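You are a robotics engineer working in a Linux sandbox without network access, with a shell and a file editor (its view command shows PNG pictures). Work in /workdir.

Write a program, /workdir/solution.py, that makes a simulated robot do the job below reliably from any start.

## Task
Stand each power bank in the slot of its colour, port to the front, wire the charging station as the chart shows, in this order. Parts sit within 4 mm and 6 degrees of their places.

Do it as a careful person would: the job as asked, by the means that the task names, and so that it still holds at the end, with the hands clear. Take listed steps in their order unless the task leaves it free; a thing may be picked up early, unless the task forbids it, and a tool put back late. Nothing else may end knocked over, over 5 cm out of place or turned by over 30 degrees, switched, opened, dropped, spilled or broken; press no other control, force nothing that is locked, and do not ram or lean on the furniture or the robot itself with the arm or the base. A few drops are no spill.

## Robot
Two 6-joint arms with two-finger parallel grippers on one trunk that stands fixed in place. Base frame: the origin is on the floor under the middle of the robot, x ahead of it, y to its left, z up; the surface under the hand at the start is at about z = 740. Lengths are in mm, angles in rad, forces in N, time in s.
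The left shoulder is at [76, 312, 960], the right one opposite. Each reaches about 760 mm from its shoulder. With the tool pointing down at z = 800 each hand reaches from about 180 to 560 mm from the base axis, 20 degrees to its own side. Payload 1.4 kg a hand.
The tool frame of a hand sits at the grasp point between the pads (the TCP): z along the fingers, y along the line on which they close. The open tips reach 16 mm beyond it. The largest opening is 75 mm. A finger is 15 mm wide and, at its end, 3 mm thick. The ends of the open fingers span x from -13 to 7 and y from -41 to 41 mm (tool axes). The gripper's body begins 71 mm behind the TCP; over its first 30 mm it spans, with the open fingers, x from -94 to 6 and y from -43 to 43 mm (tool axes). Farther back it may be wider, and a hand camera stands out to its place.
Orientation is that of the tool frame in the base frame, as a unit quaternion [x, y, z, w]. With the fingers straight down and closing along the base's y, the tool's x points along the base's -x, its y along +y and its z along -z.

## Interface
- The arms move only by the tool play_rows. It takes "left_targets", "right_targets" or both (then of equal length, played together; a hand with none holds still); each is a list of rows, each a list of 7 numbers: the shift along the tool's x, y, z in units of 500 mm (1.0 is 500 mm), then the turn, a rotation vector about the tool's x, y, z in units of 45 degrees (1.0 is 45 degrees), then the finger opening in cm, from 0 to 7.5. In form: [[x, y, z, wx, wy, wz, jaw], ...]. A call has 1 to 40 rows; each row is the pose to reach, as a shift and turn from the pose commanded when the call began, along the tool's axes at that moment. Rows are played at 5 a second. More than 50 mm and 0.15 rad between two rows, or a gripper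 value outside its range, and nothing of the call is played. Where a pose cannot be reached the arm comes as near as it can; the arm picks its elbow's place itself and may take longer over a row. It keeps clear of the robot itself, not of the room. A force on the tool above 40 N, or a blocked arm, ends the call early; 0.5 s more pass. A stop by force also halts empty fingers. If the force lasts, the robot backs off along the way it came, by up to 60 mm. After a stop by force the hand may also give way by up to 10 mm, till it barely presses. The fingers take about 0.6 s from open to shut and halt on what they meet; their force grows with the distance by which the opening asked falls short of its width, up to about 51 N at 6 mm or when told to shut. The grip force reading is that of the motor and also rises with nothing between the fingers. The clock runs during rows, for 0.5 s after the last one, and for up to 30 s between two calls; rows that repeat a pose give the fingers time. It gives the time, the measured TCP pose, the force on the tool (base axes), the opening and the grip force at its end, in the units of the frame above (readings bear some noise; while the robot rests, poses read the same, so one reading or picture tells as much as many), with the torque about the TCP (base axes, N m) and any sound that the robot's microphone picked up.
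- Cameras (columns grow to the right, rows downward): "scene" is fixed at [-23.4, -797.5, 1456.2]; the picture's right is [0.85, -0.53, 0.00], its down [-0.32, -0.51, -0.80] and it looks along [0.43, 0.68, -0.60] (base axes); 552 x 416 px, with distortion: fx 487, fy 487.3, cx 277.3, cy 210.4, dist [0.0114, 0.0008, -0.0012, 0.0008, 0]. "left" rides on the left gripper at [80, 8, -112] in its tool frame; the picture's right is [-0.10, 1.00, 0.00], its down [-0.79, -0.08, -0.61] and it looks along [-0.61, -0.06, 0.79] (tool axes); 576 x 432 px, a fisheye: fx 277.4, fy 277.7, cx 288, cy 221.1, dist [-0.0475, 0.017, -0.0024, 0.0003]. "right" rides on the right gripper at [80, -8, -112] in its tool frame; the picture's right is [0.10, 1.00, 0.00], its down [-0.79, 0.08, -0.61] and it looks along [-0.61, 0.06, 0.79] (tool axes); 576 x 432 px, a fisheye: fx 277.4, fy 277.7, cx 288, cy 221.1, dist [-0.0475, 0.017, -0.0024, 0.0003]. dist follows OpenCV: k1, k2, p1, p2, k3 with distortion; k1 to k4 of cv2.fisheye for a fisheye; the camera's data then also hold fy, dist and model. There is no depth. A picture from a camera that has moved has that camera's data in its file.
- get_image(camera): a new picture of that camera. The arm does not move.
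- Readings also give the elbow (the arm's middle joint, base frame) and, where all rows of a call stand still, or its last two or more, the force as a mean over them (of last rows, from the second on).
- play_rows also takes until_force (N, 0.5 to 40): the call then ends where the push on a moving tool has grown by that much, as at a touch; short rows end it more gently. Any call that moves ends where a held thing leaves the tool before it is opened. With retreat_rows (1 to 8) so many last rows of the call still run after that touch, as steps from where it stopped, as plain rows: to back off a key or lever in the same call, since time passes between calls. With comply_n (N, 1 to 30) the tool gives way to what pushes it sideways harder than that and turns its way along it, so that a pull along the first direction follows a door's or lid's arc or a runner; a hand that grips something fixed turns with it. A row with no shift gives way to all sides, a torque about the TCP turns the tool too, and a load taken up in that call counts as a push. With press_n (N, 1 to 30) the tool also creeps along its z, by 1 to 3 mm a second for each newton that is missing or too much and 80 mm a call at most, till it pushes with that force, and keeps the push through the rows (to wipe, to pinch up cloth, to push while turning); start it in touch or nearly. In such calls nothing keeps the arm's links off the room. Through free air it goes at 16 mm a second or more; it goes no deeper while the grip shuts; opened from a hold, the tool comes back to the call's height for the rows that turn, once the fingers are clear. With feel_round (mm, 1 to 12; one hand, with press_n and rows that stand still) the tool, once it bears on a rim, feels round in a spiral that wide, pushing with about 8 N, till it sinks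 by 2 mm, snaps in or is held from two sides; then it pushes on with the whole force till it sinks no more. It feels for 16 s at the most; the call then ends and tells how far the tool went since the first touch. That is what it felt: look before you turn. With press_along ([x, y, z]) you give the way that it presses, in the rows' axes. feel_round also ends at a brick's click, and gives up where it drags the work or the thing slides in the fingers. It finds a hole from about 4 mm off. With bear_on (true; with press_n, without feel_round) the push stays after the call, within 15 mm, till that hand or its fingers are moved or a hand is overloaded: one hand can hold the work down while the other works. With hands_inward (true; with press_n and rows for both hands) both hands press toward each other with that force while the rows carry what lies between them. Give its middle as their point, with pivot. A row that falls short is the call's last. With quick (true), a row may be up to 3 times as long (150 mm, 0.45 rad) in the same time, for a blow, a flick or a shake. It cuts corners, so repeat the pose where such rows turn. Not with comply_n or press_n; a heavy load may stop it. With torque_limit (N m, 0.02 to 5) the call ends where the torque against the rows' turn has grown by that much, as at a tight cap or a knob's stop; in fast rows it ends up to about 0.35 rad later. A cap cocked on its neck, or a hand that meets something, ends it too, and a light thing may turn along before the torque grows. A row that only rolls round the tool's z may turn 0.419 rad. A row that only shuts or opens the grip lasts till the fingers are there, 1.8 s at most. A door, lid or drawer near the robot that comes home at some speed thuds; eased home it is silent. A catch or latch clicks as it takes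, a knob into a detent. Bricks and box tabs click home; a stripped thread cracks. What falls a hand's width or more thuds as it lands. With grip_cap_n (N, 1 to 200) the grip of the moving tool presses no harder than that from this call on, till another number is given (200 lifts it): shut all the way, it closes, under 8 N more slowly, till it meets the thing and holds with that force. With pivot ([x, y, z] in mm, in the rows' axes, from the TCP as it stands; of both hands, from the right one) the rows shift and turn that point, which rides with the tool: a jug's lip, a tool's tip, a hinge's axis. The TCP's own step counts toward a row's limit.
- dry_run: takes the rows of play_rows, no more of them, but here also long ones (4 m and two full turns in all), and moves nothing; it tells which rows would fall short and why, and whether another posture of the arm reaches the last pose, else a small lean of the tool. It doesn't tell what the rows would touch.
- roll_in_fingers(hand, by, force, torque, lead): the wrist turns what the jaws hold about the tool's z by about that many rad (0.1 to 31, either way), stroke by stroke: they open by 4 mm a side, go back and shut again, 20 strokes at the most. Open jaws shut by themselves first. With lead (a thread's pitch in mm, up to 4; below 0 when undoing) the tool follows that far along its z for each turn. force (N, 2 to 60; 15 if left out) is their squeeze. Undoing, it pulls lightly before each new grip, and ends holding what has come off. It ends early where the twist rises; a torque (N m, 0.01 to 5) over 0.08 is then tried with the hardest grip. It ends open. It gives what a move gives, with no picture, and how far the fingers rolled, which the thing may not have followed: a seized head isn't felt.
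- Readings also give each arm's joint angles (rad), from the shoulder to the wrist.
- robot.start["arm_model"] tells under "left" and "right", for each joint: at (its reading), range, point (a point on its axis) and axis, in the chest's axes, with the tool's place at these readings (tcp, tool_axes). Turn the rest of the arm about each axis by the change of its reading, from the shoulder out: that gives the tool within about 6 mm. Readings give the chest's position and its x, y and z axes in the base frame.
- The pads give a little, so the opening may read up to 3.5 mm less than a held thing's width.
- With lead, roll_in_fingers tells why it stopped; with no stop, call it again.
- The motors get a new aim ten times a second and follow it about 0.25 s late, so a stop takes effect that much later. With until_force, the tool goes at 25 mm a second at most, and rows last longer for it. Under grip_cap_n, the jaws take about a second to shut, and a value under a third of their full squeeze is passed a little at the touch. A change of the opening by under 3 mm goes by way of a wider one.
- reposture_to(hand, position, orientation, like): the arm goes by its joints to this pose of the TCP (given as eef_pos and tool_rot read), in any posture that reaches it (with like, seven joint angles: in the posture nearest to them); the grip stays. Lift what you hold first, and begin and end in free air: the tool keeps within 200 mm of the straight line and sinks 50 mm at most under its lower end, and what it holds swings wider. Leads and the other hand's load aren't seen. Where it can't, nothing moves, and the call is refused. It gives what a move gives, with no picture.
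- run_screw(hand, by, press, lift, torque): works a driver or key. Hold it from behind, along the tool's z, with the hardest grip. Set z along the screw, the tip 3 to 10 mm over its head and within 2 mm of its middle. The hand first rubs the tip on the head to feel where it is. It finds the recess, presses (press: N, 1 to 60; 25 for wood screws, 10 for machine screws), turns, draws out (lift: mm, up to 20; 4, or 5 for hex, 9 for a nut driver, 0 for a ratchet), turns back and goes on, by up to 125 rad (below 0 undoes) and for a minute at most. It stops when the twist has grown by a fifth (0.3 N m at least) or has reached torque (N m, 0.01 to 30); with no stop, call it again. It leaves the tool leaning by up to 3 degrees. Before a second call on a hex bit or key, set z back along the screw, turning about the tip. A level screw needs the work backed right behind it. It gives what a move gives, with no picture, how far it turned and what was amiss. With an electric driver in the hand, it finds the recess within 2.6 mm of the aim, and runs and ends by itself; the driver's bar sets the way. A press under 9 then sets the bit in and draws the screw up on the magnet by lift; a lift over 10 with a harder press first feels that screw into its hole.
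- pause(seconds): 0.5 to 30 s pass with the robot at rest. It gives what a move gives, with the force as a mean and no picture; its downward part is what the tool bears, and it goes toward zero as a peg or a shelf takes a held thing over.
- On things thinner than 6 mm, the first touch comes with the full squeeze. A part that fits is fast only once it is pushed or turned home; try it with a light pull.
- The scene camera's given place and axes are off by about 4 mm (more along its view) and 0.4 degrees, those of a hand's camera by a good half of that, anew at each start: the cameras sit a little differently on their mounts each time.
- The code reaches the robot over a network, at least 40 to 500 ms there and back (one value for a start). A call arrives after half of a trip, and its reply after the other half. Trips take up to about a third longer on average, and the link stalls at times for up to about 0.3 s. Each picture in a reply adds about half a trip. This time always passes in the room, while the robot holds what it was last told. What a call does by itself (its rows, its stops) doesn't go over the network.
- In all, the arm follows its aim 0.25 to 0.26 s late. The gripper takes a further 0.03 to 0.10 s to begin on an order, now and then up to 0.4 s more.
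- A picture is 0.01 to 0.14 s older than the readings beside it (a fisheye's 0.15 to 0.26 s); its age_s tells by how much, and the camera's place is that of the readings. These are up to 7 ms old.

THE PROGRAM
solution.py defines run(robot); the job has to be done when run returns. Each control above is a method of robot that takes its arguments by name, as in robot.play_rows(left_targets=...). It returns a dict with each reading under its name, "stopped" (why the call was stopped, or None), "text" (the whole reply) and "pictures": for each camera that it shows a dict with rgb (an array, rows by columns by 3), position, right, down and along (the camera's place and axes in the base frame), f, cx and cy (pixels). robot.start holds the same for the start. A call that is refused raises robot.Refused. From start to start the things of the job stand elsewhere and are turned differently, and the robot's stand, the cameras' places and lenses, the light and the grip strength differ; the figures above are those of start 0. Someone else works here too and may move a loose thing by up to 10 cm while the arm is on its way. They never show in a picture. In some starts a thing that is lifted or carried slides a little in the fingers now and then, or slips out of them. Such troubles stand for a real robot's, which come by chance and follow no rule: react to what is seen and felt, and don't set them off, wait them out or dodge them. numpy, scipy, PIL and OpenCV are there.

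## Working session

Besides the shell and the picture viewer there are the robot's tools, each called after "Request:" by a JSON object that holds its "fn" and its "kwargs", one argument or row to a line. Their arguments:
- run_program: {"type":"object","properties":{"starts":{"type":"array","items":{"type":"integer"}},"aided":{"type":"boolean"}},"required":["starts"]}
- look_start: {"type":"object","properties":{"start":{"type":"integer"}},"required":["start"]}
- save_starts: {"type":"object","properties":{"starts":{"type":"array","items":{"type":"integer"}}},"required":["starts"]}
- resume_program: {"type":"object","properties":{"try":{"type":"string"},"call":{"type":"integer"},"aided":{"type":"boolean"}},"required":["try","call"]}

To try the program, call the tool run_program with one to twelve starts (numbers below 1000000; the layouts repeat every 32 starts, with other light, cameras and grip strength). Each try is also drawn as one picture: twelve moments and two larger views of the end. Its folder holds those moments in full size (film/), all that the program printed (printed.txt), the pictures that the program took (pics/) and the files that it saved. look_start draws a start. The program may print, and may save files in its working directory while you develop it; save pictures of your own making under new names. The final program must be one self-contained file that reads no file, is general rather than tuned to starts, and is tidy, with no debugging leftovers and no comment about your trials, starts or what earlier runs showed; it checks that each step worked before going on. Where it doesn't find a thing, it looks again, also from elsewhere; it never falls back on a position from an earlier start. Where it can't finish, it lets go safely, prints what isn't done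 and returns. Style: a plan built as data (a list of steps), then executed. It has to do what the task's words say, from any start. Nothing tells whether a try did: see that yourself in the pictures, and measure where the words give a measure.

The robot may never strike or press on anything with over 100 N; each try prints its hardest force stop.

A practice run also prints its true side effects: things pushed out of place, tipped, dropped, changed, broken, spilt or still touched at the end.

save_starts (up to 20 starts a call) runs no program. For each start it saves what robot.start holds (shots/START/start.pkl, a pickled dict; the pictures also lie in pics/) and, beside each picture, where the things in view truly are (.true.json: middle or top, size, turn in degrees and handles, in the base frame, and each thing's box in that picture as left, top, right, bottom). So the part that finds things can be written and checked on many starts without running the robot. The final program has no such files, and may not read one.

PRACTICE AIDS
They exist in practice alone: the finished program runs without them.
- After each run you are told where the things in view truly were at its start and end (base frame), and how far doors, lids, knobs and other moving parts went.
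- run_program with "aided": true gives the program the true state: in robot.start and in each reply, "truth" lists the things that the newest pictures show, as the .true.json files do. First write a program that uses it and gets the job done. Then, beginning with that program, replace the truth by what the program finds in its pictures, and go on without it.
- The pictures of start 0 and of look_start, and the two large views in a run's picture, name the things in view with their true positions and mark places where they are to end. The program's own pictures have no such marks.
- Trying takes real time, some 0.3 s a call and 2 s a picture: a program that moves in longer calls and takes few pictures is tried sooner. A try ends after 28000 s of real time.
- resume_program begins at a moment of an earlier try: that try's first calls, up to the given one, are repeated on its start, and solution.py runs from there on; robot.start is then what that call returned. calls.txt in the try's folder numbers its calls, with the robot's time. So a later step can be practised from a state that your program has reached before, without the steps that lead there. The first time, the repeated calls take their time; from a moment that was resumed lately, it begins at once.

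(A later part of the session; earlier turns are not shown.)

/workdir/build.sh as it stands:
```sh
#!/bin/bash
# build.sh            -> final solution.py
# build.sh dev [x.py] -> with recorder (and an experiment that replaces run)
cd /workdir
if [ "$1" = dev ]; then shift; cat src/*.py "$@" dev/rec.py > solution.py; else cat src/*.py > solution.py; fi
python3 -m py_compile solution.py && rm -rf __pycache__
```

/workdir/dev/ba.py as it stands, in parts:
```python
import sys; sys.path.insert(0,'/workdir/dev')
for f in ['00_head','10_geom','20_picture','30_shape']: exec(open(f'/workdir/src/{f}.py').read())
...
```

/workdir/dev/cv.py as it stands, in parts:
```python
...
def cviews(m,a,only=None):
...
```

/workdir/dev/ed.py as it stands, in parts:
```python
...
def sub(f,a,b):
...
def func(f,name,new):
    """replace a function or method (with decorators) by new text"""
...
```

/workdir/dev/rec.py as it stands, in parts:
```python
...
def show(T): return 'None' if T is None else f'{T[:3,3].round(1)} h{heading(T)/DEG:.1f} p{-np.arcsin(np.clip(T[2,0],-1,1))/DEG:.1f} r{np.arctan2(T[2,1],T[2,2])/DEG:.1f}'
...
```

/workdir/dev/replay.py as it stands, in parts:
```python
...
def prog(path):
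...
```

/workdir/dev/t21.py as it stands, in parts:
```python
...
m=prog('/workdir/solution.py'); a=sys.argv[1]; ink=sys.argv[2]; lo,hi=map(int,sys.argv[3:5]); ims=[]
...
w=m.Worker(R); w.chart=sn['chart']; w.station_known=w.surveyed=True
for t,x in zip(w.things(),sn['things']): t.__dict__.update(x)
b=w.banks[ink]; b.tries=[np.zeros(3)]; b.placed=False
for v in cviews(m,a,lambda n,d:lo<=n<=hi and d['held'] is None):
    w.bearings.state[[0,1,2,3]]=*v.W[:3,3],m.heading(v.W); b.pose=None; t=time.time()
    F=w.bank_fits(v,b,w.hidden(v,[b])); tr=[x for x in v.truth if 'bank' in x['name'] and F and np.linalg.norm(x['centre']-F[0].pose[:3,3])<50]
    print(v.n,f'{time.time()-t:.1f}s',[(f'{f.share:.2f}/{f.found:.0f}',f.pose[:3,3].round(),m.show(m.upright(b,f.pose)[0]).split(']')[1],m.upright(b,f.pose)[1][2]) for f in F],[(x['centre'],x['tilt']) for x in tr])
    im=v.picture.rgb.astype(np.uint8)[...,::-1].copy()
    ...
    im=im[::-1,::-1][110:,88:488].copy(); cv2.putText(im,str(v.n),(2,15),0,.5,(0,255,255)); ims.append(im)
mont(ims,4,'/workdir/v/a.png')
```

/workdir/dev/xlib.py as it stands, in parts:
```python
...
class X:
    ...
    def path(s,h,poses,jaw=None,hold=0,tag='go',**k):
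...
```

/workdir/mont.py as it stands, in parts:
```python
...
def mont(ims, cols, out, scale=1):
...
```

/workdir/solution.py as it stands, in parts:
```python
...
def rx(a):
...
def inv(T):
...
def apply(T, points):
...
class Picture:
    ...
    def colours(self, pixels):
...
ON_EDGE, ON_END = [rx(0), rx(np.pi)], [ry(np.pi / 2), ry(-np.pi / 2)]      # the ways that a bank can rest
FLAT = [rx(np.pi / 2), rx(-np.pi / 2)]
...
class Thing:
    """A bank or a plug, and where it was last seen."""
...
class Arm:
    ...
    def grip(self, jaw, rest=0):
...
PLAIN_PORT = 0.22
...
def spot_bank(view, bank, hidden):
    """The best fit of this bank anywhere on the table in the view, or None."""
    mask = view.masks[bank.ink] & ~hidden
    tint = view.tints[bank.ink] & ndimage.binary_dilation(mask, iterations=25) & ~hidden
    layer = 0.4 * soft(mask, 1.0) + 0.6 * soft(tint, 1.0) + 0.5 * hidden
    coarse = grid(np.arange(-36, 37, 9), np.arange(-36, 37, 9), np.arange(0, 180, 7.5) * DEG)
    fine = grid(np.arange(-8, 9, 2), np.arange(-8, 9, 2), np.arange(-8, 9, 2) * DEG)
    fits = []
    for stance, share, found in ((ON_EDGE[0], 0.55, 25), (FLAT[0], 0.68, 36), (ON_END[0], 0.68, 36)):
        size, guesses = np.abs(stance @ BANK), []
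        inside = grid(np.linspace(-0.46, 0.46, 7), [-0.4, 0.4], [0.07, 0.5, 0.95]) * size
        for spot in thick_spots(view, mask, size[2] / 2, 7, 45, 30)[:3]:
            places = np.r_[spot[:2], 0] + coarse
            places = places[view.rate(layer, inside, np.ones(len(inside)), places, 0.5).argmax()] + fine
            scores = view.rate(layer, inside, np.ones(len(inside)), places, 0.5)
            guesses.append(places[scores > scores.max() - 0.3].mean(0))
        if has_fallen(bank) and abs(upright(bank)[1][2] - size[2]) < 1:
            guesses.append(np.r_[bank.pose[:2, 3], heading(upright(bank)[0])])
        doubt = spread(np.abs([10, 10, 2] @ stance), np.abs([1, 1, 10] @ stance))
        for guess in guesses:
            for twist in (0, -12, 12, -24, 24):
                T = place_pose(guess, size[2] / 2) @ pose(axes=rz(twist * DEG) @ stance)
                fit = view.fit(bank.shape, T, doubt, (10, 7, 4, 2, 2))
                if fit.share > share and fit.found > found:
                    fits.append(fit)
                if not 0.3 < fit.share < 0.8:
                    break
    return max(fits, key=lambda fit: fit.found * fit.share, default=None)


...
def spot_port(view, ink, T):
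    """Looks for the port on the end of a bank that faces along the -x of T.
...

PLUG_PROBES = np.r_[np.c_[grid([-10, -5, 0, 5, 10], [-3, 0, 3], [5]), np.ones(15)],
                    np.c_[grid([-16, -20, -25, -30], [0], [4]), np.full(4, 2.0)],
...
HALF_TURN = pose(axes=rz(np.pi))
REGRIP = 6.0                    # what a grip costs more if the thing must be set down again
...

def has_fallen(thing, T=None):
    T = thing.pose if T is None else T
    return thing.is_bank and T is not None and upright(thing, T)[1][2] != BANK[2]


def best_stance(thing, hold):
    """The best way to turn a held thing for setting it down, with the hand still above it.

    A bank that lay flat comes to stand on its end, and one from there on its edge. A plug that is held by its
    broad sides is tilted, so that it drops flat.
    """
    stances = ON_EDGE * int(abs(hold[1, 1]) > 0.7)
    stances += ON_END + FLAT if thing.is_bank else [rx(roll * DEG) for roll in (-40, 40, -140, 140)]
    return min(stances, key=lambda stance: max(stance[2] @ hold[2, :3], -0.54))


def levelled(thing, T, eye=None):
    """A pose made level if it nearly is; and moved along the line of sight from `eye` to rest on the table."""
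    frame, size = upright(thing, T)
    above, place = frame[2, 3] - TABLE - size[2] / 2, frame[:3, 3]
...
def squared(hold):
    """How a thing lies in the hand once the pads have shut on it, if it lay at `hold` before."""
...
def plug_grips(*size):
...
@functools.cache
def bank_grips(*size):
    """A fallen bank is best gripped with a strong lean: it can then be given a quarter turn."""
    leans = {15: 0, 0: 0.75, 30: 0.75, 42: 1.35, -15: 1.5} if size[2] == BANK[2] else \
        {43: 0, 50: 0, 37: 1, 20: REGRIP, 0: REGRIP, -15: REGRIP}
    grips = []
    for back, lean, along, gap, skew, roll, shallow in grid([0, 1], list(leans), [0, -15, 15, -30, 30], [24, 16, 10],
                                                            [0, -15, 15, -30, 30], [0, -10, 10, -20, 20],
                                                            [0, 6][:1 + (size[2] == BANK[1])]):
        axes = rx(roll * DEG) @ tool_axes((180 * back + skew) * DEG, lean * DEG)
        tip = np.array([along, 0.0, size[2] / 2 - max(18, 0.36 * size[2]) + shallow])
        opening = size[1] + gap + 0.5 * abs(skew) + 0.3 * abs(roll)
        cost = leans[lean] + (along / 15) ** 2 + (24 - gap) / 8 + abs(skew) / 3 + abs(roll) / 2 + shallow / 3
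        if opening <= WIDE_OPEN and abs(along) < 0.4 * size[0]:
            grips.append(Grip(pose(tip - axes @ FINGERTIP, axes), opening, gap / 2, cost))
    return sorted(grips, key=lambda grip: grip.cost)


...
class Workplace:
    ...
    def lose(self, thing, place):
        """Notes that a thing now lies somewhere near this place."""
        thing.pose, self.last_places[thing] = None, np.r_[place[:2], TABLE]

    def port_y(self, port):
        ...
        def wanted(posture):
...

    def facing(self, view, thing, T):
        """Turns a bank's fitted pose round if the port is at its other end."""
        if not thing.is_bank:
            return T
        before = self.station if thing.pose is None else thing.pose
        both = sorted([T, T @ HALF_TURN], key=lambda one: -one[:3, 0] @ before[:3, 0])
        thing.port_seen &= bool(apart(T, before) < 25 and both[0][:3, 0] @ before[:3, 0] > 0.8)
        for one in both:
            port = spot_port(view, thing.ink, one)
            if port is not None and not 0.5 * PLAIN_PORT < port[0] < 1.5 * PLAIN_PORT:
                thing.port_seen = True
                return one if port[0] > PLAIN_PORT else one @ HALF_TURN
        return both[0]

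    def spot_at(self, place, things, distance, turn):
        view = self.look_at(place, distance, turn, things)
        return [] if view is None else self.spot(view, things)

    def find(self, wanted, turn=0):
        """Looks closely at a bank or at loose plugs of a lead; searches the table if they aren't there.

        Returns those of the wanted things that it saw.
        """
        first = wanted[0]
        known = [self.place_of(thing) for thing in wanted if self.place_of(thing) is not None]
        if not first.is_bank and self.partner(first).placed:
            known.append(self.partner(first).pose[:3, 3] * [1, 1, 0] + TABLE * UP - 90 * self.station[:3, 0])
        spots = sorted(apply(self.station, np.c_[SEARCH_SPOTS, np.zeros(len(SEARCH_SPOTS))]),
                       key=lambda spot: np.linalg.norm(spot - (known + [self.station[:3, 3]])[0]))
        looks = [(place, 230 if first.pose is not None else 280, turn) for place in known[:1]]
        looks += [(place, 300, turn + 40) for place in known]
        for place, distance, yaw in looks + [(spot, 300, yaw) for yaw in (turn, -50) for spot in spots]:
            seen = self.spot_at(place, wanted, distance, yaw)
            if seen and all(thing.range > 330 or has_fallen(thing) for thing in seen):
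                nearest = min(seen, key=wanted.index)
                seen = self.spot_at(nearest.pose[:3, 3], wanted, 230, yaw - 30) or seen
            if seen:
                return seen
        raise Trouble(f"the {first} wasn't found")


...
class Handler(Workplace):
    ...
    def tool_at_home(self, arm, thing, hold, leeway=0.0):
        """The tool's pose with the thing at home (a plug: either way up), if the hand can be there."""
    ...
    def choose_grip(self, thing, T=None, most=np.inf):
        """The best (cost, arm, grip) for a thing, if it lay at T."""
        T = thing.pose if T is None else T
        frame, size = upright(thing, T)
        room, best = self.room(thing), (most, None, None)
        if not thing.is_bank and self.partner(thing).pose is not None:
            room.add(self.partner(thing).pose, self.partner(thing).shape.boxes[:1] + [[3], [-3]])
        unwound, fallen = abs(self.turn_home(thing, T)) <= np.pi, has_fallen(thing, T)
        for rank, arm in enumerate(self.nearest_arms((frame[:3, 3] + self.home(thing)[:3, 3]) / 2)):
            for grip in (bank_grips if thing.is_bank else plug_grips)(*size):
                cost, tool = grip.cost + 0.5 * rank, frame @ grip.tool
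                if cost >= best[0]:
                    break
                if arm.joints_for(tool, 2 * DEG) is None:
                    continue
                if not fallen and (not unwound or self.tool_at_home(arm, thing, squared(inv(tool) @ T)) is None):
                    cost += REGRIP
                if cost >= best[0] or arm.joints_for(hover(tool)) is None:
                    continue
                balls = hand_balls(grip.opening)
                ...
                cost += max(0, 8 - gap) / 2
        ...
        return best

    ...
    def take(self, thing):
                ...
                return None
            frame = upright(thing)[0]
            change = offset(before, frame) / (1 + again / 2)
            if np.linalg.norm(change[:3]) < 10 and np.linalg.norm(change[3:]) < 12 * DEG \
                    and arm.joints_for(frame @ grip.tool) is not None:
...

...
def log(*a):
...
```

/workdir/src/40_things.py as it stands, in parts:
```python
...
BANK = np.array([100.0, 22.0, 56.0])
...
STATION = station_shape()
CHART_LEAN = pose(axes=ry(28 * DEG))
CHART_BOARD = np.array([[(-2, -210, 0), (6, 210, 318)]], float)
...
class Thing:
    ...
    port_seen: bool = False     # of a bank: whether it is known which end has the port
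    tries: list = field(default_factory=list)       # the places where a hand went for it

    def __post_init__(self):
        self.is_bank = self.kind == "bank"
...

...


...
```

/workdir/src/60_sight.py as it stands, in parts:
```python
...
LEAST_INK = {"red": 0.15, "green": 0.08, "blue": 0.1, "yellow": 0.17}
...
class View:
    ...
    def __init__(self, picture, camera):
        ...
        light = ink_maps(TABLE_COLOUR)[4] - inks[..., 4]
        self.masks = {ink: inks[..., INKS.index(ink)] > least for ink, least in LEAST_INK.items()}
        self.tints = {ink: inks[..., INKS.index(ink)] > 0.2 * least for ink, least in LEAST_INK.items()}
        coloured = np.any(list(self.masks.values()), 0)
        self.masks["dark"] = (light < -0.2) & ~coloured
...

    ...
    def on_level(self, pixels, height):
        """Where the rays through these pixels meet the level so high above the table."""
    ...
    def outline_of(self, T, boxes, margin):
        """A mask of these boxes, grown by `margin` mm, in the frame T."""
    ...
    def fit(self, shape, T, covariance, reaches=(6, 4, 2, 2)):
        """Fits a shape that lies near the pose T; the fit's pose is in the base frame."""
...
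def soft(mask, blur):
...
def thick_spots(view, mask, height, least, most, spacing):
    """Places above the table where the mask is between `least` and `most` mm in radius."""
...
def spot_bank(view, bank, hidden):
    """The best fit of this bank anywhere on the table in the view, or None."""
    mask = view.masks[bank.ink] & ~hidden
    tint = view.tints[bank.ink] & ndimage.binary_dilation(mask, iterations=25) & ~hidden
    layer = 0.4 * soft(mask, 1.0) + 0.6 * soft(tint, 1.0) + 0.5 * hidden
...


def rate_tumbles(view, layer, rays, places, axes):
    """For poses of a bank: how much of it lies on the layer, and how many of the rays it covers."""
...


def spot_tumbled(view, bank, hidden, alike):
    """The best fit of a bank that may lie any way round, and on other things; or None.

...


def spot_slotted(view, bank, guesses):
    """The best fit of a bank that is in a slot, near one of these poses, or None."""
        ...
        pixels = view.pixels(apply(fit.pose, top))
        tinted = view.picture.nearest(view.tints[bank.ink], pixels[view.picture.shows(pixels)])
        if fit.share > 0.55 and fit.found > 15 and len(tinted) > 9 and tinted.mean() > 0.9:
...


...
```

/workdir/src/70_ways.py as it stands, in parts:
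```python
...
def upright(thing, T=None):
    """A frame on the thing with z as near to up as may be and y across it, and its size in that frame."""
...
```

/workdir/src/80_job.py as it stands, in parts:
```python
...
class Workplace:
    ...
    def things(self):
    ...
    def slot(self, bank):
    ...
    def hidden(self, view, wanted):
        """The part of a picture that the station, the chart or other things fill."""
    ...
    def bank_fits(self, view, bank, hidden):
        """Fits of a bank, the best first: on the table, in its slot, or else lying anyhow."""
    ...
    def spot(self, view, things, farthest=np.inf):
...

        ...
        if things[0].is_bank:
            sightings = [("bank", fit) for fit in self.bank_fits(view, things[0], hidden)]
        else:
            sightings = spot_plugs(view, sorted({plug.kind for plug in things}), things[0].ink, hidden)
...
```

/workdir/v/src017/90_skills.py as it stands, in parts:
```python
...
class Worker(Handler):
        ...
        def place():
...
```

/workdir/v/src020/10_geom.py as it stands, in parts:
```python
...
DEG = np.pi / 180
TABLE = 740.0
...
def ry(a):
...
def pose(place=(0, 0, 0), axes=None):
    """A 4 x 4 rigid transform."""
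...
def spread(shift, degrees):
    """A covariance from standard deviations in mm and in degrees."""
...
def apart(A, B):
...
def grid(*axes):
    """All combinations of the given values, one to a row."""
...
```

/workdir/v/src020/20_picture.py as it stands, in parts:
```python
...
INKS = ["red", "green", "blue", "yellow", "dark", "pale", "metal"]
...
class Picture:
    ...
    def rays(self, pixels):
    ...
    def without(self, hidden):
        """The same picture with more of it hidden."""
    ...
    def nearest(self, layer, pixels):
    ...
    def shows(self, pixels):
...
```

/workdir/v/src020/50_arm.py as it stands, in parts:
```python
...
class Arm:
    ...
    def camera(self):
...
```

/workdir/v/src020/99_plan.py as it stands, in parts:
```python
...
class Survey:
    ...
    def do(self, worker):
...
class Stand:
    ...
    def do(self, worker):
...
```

View /workdir/v/a.png

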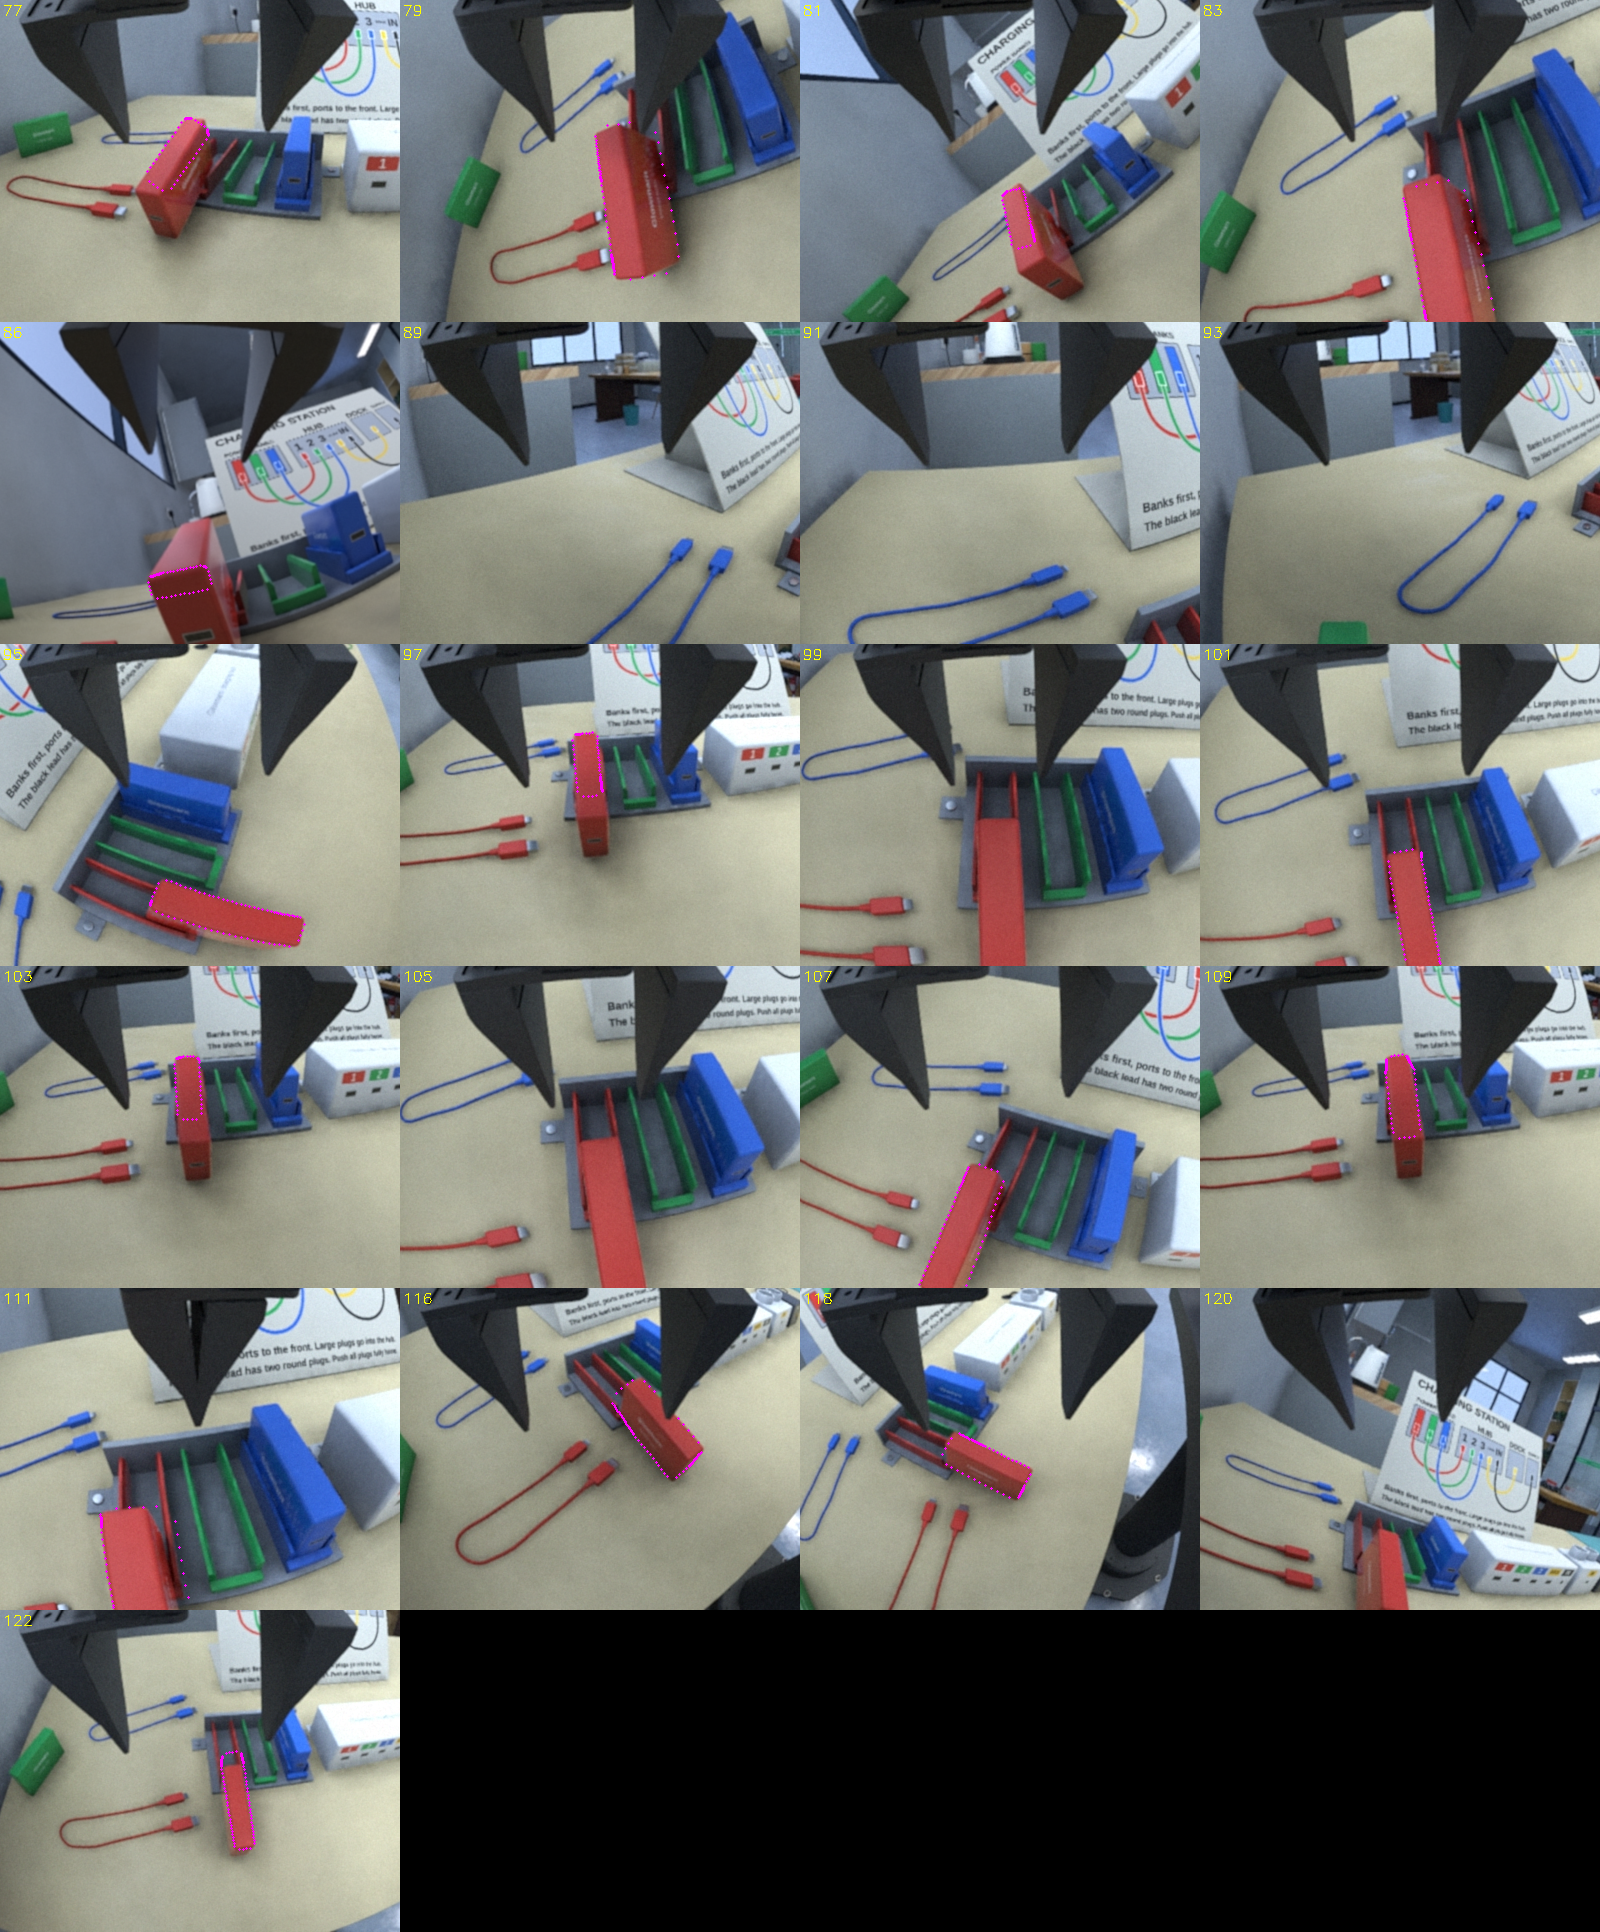

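```bash
cd /workdir && cat > /tmp/e3.py <<'EOF'
import sys; sys.path.insert(0,'/workdir/dev')
from ed import *
func('60','rate_tumbles','''
class Silhouette:
    """What a view shows of a bank. `alike` marks where other things of its colour show."""

    def __init__(self, view, ink, hidden, alike):
        self.view, self.alike = view, alike
        mask = view.masks[ink] & ~alike & (view.picture.clear > 0)
        solid = ndimage.binary_opening(view.strengths[ink] > 0.45, np.ones((7, 7)))
        self.layer = np.maximum(soft(solid * (1 - 0.3 * alike), 1.0), 0.25 * hidden)
        self.rays = np.zeros((0, 3))
        for spot in thick_spots(view, mask, 25, 5, 45, 30)[:1]:
            solid &= ~alike & (view.picture.clear > 0)
            parts = ndimage.label(solid)[0]
            pixels = np.argwhere(mask & solid)[:, ::-1]
            pixels = pixels[np.linalg.norm(view.on_level(pixels, 25) - spot, axis=1) < 40]
            pixels = np.argwhere(np.isin(parts, view.picture.nearest(parts, pixels)))[:, ::-1]
            self.rays = view.picture.rays(pixels[::len(pixels) // 80 + 1]) @ view.camera[:3, :3].T

    def rate(self, places, axes):
        """For poses of the bank, from 0 to 1: how much of it lies on the silhouette, and how much of that it covers."""
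        probes = places[:, None] + grid(np.linspace(-1, 1, 5), [-1, 1], [-1, 0, 1]) * (BANK / 2 - 3) @ axes.swapaxes(1, 2)
        pixels, picture = self.view.pixels(probes), self.view.picture
        inside = np.where(picture.shows(pixels), picture.nearest(self.layer, pixels), 0.8).mean(1)
        eyes, ways = (self.view.camera[:3, 3] - places)[:, None] @ axes, self.rays @ axes + 1e-9
        middles, halves = -eyes / ways, (BANK / 2 + 1) / np.abs(ways)
        covered = ((middles - halves).max(2) < (middles + halves).min(2)).mean(1)
        lowest = probes[..., 2].min(1) - TABLE
        return (inside + covered) / 2 - np.maximum(0, -lowest) / 60 - np.maximum(0, lowest - 5) / 1500
''')
func('60','spot_tumbled','''
def spot_tumbled(silhouettes, shape, others):
    """The fit of a bank that best suits these silhouettes, however it lies; one of `others` if that will do."""
    def rate(places, axes):
        return np.mean([one.rate(places, axes) for one in silhouettes], 0)

    view, way, random = copy.copy(silhouettes[-1].view), silhouettes[-1].rays.mean(0), np.random.default_rng(0)
    places = view.on_level(view.pixels(view.camera[:3, 3] + way), random.uniform(10, 90, 4000))
    axes = Rotation.from_quat(random.normal(size=(4000, 4))).as_matrix()
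    best = np.argsort(-rate(places, axes))[:40]
    for step in (12, 10, 8, 6, 4, 3, 2, 1.5, 1):
        steps = step * random.normal(size=(1600, 6)) * (np.arange(1600) >= 40)[:, None]
        places = np.tile(places[best], (40, 1)) + 0.7 * steps[:, :3]
        axes = np.tile(axes[best], (40, 1, 1)) @ Rotation.from_rotvec(steps[:, 3:] * DEG).as_matrix()
        scores = rate(places, axes)
        best = 40 * scores.reshape(40, 40).argmax(0) + np.arange(40)
    view.picture = view.picture.without(silhouettes[-1].alike)
    fits = others + [view.fit(shape, pose(places[i], axes[i]), spread(2, 2), (5, 3, 2, 2))
                     for i in best[np.argsort(-scores[best])[:8]]]
    poses = np.array([fit.pose for fit in fits])
    scores = rate(poses[:, :3, 3], poses[:, :3, :3]) + [0.03 * fit.share for fit in fits]
    scores[:len(others)] += 0.015
    fits[scores.argmax()].found = scores.max()
    return fits[scores.argmax()] if scores.max() > 0.85 else None
''')
sub('60','''        self.masks = {ink: inks[..., INKS.index(ink)] > least for ink, least in LEAST_INK.items()}
        self.tints = {ink: inks[..., INKS.index(ink)] > 0.2 * least for ink, least in LEAST_INK.items()}
''','''        self.strengths = {ink: inks[..., INKS.index(ink)] / least for ink, least in LEAST_INK.items()}
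        self.masks = {ink: strength > 1 for ink, strength in self.strengths.items()}
''')
sub('60','''tint = view.tints[bank.ink] & ndimage''','''tint = (view.strengths[bank.ink] > 0.2) & ndimage''')
sub('60','''view.picture.nearest(view.tints[bank.ink], pixels[view.picture.shows(pixels)])''','''view.picture.nearest(view.strengths[bank.ink], pixels[view.picture.shows(pixels)]) > 0.2''')
func('80','bank_fits','''
    def fit_bank(self, view, bank, hidden):
        """The best fit of a bank: on the table, in its slot, or else, by the latest views, lying anyhow."""
        fits = [spot_bank(view, bank, hidden)]
        if bank.pose is not None and apart(bank.pose, self.slot(bank)) < 25:
            fits.append(spot_slotted(view, bank, [bank.pose, self.slot(bank) @ pose((0, 0, 4), ry(5 * DEG))]))
        fits = sorted(filter(None, fits), key=lambda fit: -fit.share)
        if bank.tries and not (fits and fits[0].share > 0.88):
            alike = view.outline_of(self.station, STATION.boxes[STATION.box_inks == INKS.index(bank.ink)], 2) \\
                | view.outline_of(self.station @ self.chart @ CHART_LEAN, CHART_BOARD, 8)
            silhouette = Silhouette(view, bank.ink, hidden, alike)
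            if len(silhouette.rays) > 30:
                bank.silhouettes = bank.silhouettes[-2:] + [silhouette]
                fits.insert(0, spot_tumbled(bank.silhouettes, bank.shape, fits))
        return next(filter(None, fits), None)
''')
sub('80','''            sightings = [("bank", fit) for fit in self.bank_fits(view, things[0], hidden)]
''','''            fit = self.fit_bank(view, things[0], hidden)
            sightings = [] if fit is None else [("bank", fit)]
''')
sub('40','''    tries: list = field(default_factory=list)       # the places where a hand went for it
''','''    tries: list = field(default_factory=list)           # the places where a hand went for it
    silhouettes: list = field(default_factory=list)     # of a bank that lies oddly: what the latest views show
''')
EOF
python3 /tmp/e3.py && grep -n "tints" src/*.py; ./build.sh dev; cd dev; python3 - <<'EOF'
s=open('t21.py').read()
s=s.replace("F=w.bank_fits(v,b,w.hidden(v,[b]));","F=[f for f in [w.fit_bank(v,b,w.hidden(v,[b]))] if f];").replace("{f.found:.0f}","{f.found:.2f}").replace("b.placed=False","b.placed=False; b.silhouettes=[]").replace("m.upright(b,f.pose)[1][2]","float(m.upright(b,f.pose)[1][2])").replace("f.pose[:3,3].round()","f.pose[:3,3].round().tolist()")
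s=s.replace("mont(ims,4","mont([cv2.resize(i,None,fx=.6,fy=.6,interpolation=cv2.INTER_AREA) for i in ims],6")
open('t21.py','w').write(s)
EOF
python3 t21.py 21_9 red 75 111 | cut -c1-200;  python3 t21.py 21_9 red 114 125 | cut -c1-200
```

```text
77 0.5s [('0.88/0.97', [400.0, 227.0, 792.0], ' h-14.1 p-30.3 r27.6', 100.0)] [([437.0, 257.0, 780.0], 15)]
79 0.7s [('0.98/0.97', [444.0, 247.0, 780.0], ' h-179.3 p14.1 r0.5', 56.0)] [([437.0, 257.0, 780.0], 15)]
81 0.9s [('0.98/0.97', [443.0, 247.0, 779.0], ' h0.8 p-14.6 r-0.8', 56.0)] [([437.0, 257.0, 780.0], 15)]
83 0.8s [('1.00/0.97', [442.0, 247.0, 781.0], ' h0.6 p-13.6 r-0.2', 56.0)] [([437.0, 257.0, 780.0], 15)]
86 0.8s [('0.75/0.96', [442.0, 245.0, 782.0], ' h-0.1 p-13.8 r0.1', 56.0)] [([437.0, 257.0, 780.0], 15)]
89 0.0s [] []
91 0.0s [] []
93 0.7s [('0.94/0.94', [442.0, 252.0, 781.0], ' h-172.4 p19.0 r-24.1', 56.0)] [([437.0, 257.0, 780.0], 15)]
95 0.8s [('0.73/0.97', [442.0, 245.0, 780.0], ' h179.9 p14.5 r1.2', 56.0)] [([437.0, 257.0, 780.0], 15)]
97 0.7s [('0.69/0.96', [444.0, 244.0, 778.0], ' h-0.2 p-16.0 r-1.8', 56.0)] [([437.0, 257.0, 780.0], 15)]
99 0.8s [('1.00/0.98', [443.0, 244.0, 780.0], ' h179.8 p17.3 r1.8', 56.0)] [([437.0, 257.0, 780.0], 15)]
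101 0.8s [('1.00/0.97', [442.0, 245.0, 779.0], ' h179.9 p13.9 r0.9', 56.0)] [([437.0, 257.0, 780.0], 15)]
103 0.7s [('0.74/0.96', [444.0, 245.0, 778.0], ' h-179.4 p16.7 r-0.8', 56.0)] [([437.0, 257.0, 780.0], 15)]
105 0.8s [('1.00/0.98', [443.0, 245.0, 779.0], ' h179.9 p14.2 r0.9', 56.0)] [([437.0, 257.0, 780.0], 15)]
107 0.8s [('0.98/0.98', [443.0, 245.0, 778.0], ' h-0.2 p-15.7 r-0.6', 56.0)] [([437.0, 257.0, 780.0], 15)]
109 0.7s [('0.78/0.98', [443.0, 245.0, 779.0], ' h179.6 p15.1 r0.3', 56.0)] [([437.0, 257.0, 780.0], 15)]
111 0.7s [('0.99/0.97', [443.0, 245.0, 779.0], ' h-0.1 p-17.2 r0.2', 56.0)] [([437.0, 257.0, 780.0], 15)]
116 0.5s [('0.85/0.99', [408.0, 250.0, 774.0], ' h-4.4 p-3.9 r-0.2', 56.0)] [([401.0, 262.0, 775.0], 9)]
118 0.7s [('0.79/1.01', [410.0, 247.0, 768.0], ' h174.6 p0.4 r-0.3', 56.0)] [([401.0, 262.0, 775.0], 9)]
120 0.8s [('0.99/0.99', [406.0, 250.0, 776.0], ' h177.3 p7.3 r0.3', 56.0)] [([401.0, 262.0, 775.0], 9)]
122 0.9s [('0.87/0.98', [405.0, 250.0, 775.0], ' h178.7 p7.9 r-0.0', 56.0)] [([401.0, 262.0, 775.0], 9)]
124 0.8s [('0.90/0.98', [405.0, 250.0, 776.0], ' h-1.1 p-9.0 r-0.6', 56.0)] [([401.0, 262.0, 775.0], 9)]
```

```bash
cd /workdir && cat > /tmp/e4.py <<'EOF'
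import sys; sys.path.insert(0,'/workdir/dev')
from ed import *
sub('60','''[0.03 * fit.share for fit in fits]
    scores[:len(others)] += 0.015
    fits[scores.argmax()].found = scores.max()
    return fits[scores.argmax()] if scores.max() > 0.85 else None''','''[0.05 * fit.share for fit in fits]
    return fits[scores.argmax()] if scores.max() > 0.88 else None''')
sub('60','''however it lies; one of `others` if that will do."""''','''however it lies; `others` are fits that compete."""''')
sub('60','''PLUG_PROBES = ''','''def is_upside_down(view, T):
    """Tells if the larger line of lettering plainly shows below the smaller on the broad side of a bank at T."""
    eye, zs = apply(inv(T), view.camera[:3, 3]), np.arange(-17, 17.1, 0.5)
    pixels = view.pixels(apply(T, grid(np.arange(-20, 21), [np.sign(eye[1]) * BANK[1] / 2], zs)))
    if np.linalg.norm(eye) > min(330, abs(eye[1]) / 0.5) or not view.picture.shows(pixels).all():
        return False
    light = np.log(view.picture.colours(pixels.reshape(-1, len(zs), 2)).min(2).mean(0) + 20)
    lines = np.convolve(light, np.r_[np.full(4, -1 / 8), np.zeros(6), np.full(9, 1 / 9), np.zeros(6), np.full(4, -1 / 8)],
                        "valid")
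    lower, upper = max(zip(lines, lines[25:]), key=sum)
    DBG.append((round(lower, 3), round(upper, 3)))
    return upper > 0.01 and lower > 1.3 * upper + 0.02


DBG = []
PLUG_PROBES = ''')
func('80','facing','''
    def facing(self, view, thing, T):
        """Of the poses in which a bank has the same outline, the one that suits its port and its lettering."""
        if not thing.is_bank:
            return T

        def likeness(A, B):
            return np.trace(A[:3, :3].T @ B[:3, :3])

        alike = [T @ turn @ pose(axes=roll) for turn in (np.eye(4), HALF_TURN) for roll in ON_EDGE]
        same = thing.pose is not None and apart(T, thing.pose) < 25 \\
            and max(likeness(one, thing.pose) for one in alike) > 2.5
        T = max(alike, key=lambda one: likeness(one, thing.pose if same else self.station))
        thing.port_seen &= bool(same)
        if thing.tries and is_upside_down(view, T):
            T = T @ pose(axes=ON_EDGE[1])
        for one in (T, T @ HALF_TURN):
            port = spot_port(view, thing.ink, one)
            if port is not None and not 0.5 * PLAIN_PORT < port[0] < 1.5 * PLAIN_PORT:
                thing.port_seen = True
                return one if port[0] > PLAIN_PORT else one @ HALF_TURN
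        return T
''')
sub('80','''        thing.pose, self.last_places[thing] = None, np.r_[place[:2], TABLE]
''','''        thing.pose, thing.silhouettes, self.last_places[thing] = None, [], np.r_[place[:2], TABLE]
''')
sub('80','''            if seen and all(thing.range > 330 or has_fallen(thing) for thing in seen):
                nearest = min(seen, key=wanted.index)
                seen = self.spot_at(nearest.pose[:3, 3], wanted, 230, yaw - 30) or seen
''','''            if seen and all(one.range > 330 or has_fallen(one) or len(one.silhouettes) == 1 for one in seen):
                seen = self.spot_at(min(seen, key=wanted.index).pose[:3, 3], wanted, 230, yaw - 45) or seen
''')
sub('85','''        frame = upright(thing)[0]
        tool = goal = frame @ grip.tool
''','''        frame, thing.silhouettes = upright(thing)[0], []
        tool = goal = frame @ grip.tool
''')
func('70','has_fallen','''
def has_fallen(thing, T=None):
    T = thing.pose if T is None else T
    return thing.is_bank and T is not None and T[2, 2] < np.abs(T[2, :2]).max()


def merit(axes):
    """How near a bank that is turned so has come to standing: 2 upright, 1 on its end, else 0."""
    return 2 * (axes[2, 2] > 0.7) + (abs(axes[2, 0]) > 0.7)
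''')
func('70','best_stance','''
def best_stance(thing, hold):
    """The best way to turn a held thing for setting it down, with the hand still above it.

    A bank that lay flat or upside down comes to stand on its end, and from there upright. A plug that is held
    by its broad sides is tilted, so that it drops flat.
    """
    stances = ON_EDGE * int(abs(hold[1, 1]) > 0.7)
    if thing.is_bank:
        stances = sorted(stances + ON_END + FLAT, key=merit, reverse=True)
    else:
        stances += [rx(roll * DEG) for roll in (-40, 40, -140, 140)]
    return min(stances, key=lambda stance: max(stance[2] @ hold[2, :3], -0.54))
''')
sub('70','''def bank_grips(*size):''','''def bank_grips(fallen, *size):''')
sub('70','''    leans = {15: 0, 0: 0.75, 30: 0.75, 42: 1.35, -15: 1.5} if size[2] == BANK[2] else \\
        {43: 0, 50: 0, 37: 1, 20: REGRIP, 0: REGRIP, -15: REGRIP}''','''    leans = {43: 0, 50: 0, 37: 1, -43: 1, 20: 1, 0: 1} if fallen else {15: 0, 0: 0.75, 30: 0.75, 42: 1.35, -15: 1.5}''')
sub('85','''            for grip in (bank_grips if thing.is_bank else plug_grips)(*size):''','''            for grip in bank_grips(fallen, *size) if thing.is_bank else plug_grips(*size):''')
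sub('85','''                if not fallen and (not unwound or self.tool_at_home(arm, thing, squared(inv(tool) @ T)) is None):
                    cost += REGRIP
''','''                hold = squared(inv(tool) @ T)
                if fallen:
                    cost += REGRIP * (merit(best_stance(thing, hold)) <= merit(T))
                else:
                    cost += REGRIP * (not unwound or self.tool_at_home(arm, thing, hold) is None)
''')
EOF
python3 /tmp/e4.py; ./build.sh dev; cat > dev/t23.py <<'EOF'
# lettering reader on recorded views
from cv import *
m=prog('/workdir/solution.py')
for a in sys.argv[2:]:
    out=[]
    for v in cviews(m,a,lambda n,d:d['held'] is None and n<int(sys.argv[1])):
        for ink in m.SLOTS:
            b=m.Thing('bank',ink); f=m.spot_bank(v,b,v.outline_of(v.W,m.STATION.boxes,2))
            if f is None or f.share<0.7: continue
            m.DBG.clear(); r=m.is_upside_down(v,f.pose),m.is_upside_down(v,f.pose@m.pose(axes=m.rx(np.pi)))
            if m.DBG: out.append(f"{v.n}{ink[0]}{'F' if m.has_fallen(b,f.pose) else ''} {m.DBG[0][0]:.2f}/{m.DBG[0][1]:.2f} {'DOWN' if r[0] else 'up' if r[1] else '??'}")
    print(a,'; '.join(out))
EOF
cd dev; python3 t23.py 70 20_36 20_39 20_51 20_55 20_60 18_13 18_16; python3 t23.py 200 21_3 21_10
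```

```text
20_36 
20_39 19g 0.21/0.52 up; 41g 0.21/0.50 up; 43g 0.19/0.46 up; 56g 0.21/0.50 up
20_51 17g 0.16/0.43 up; 19g 0.20/0.50 up; 21g 0.20/0.51 up; 36r 0.21/0.49 up; 38g 0.19/0.42 up; 40g 0.21/0.53 up; 42g 0.20/0.50 up; 59g 0.18/0.46 up
20_55 17g 0.15/0.42 up; 34r 0.22/0.51 up; 55g 0.22/0.53 up
20_60 17g 0.05/0.31 up; 19g 0.15/0.46 up; 21g 0.16/0.39 up; 34r 0.23/0.55 up; 66g 0.22/0.49 up
18_13 13b 0.17/0.42 up; 53g 0.20/0.52 up; 55g 0.19/0.54 up; 57g 0.22/0.50 up
18_16 40b 0.38/0.77 up
21_3 17g 0.20/0.49 up; 19g 0.24/0.57 up; 21g 0.22/0.50 up; 28bF 0.53/0.25 DOWN; 30bF 0.83/0.40 DOWN; 43g 0.17/0.45 up; 45g 0.14/0.38 up; 47g 0.22/0.52 up; 73r 0.23/0.53 up; 75g 0.19/0.50 up; 75b 0.35/0.75 up; 77g 0.20/0.54 up; 79g 0.20/0.51 up; 105g 0.20/0.49 up; 137rF 0.22/-0.03 ??; 148gF 0.67/0.37 DOWN
21_10 17g 0.14/0.40 up; 19g 0.19/0.44 up; 21g 0.19/0.51 up; 32r 0.19/0.49 up; 34r 0.20/0.52 up; 77r 0.22/0.54 up; 83g 0.16/0.41 up; 90rF 0.36/0.13 DOWN; 92rF 0.71/0.38 DOWN; 92g 0.18/0.45 up; 147gF 0.20/0.49 up
```

```bash
cd /workdir && ls && ls src dev v | head -120 && wc -l src/*.py && cat build.sh && grep -n "DBG" src/*.py
```

```text
build.sh
dev
mont.py
old
pics
runs
shots
solution.py
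src
start0
v
dev:
ba.py
ba2.py
ba3.py
cal.py
cal2.py
cam.py
ch.py
ch2.py
ch3.py
ch4.py
cv.py
e1.py
e2.py
e3.py
e4.py
e5.py
ed.py
fake.py
far.py
fing.py
fr.py
jt.py
lay.py
lg.sh
ov.py
pv.py
reach.py
reach2.py
reach3.py
reach4.py
reach5.py
reach6.py
rec.py
replay.py
sc.py
snap.py
t1.py
t10.py
t11.py
t12.py
t13.py
t14.py
t15.py
t16.py
t17.py
t18.py
t19.py
t2.py
t21.py
t22.py
t23.py
t3.py
t4.py
t5.py
t6.py
t7.py
t8.py
t9.py
top.py
views.py
vw.py
x1.py
x2.py
x20.py
x21.py
x3.py
x4.py
xlib.py

src:
00_head.py
10_geom.py
20_picture.py
30_shape.py
40_things.py
50_arm.py
60_sight.py
70_ways.py
80_job.py
85_hands.py
90_skills.py
99_plan.py

v:
a.png
b.png
ba.pkl
charts.pkl
fits.pkl
fr.pkl
lay1.png
lay2.png
m124.png
m150.png
o1.txt
o2.txt
sn_20_37_81.pkl
sn_21_9_114.pkl
sn_21_9_75.pkl
snap.pkl
sol018.py
src016
src017
src018
src020
stations.pkl
views_16_0.pkl
views_16_13.pkl
views_16_2.pkl
views_16_8.pkl
    14 src/00_head.py
    98 src/10_geom.py
    84 src/20_picture.py
   173 src/30_shape.py
   172 src/40_things.py
   329 src/50_arm.py
   311 src/60_sight.py
   180 src/70_ways.py
   361 src/80_job.py
   401 src/85_hands.py
   213 src/90_skills.py
    91 src/99_plan.py
  2427 total
#!/bin/bash
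# build.sh            -> final solution.py
# build.sh dev [x.py] -> with recorder (and an experiment that replaces run)
cd /workdir
if [ "$1" = dev ]; then shift; cat src/*.py "$@" dev/rec.py > solution.py; else cat src/*.py > solution.py; fi
python3 -m py_compile solution.py && rm -rf __pycache__
src/60_sight.py:272:    DBG.append((round(lower, 3), round(upper, 3)))
src/60_sight.py:276:DBG = []
```

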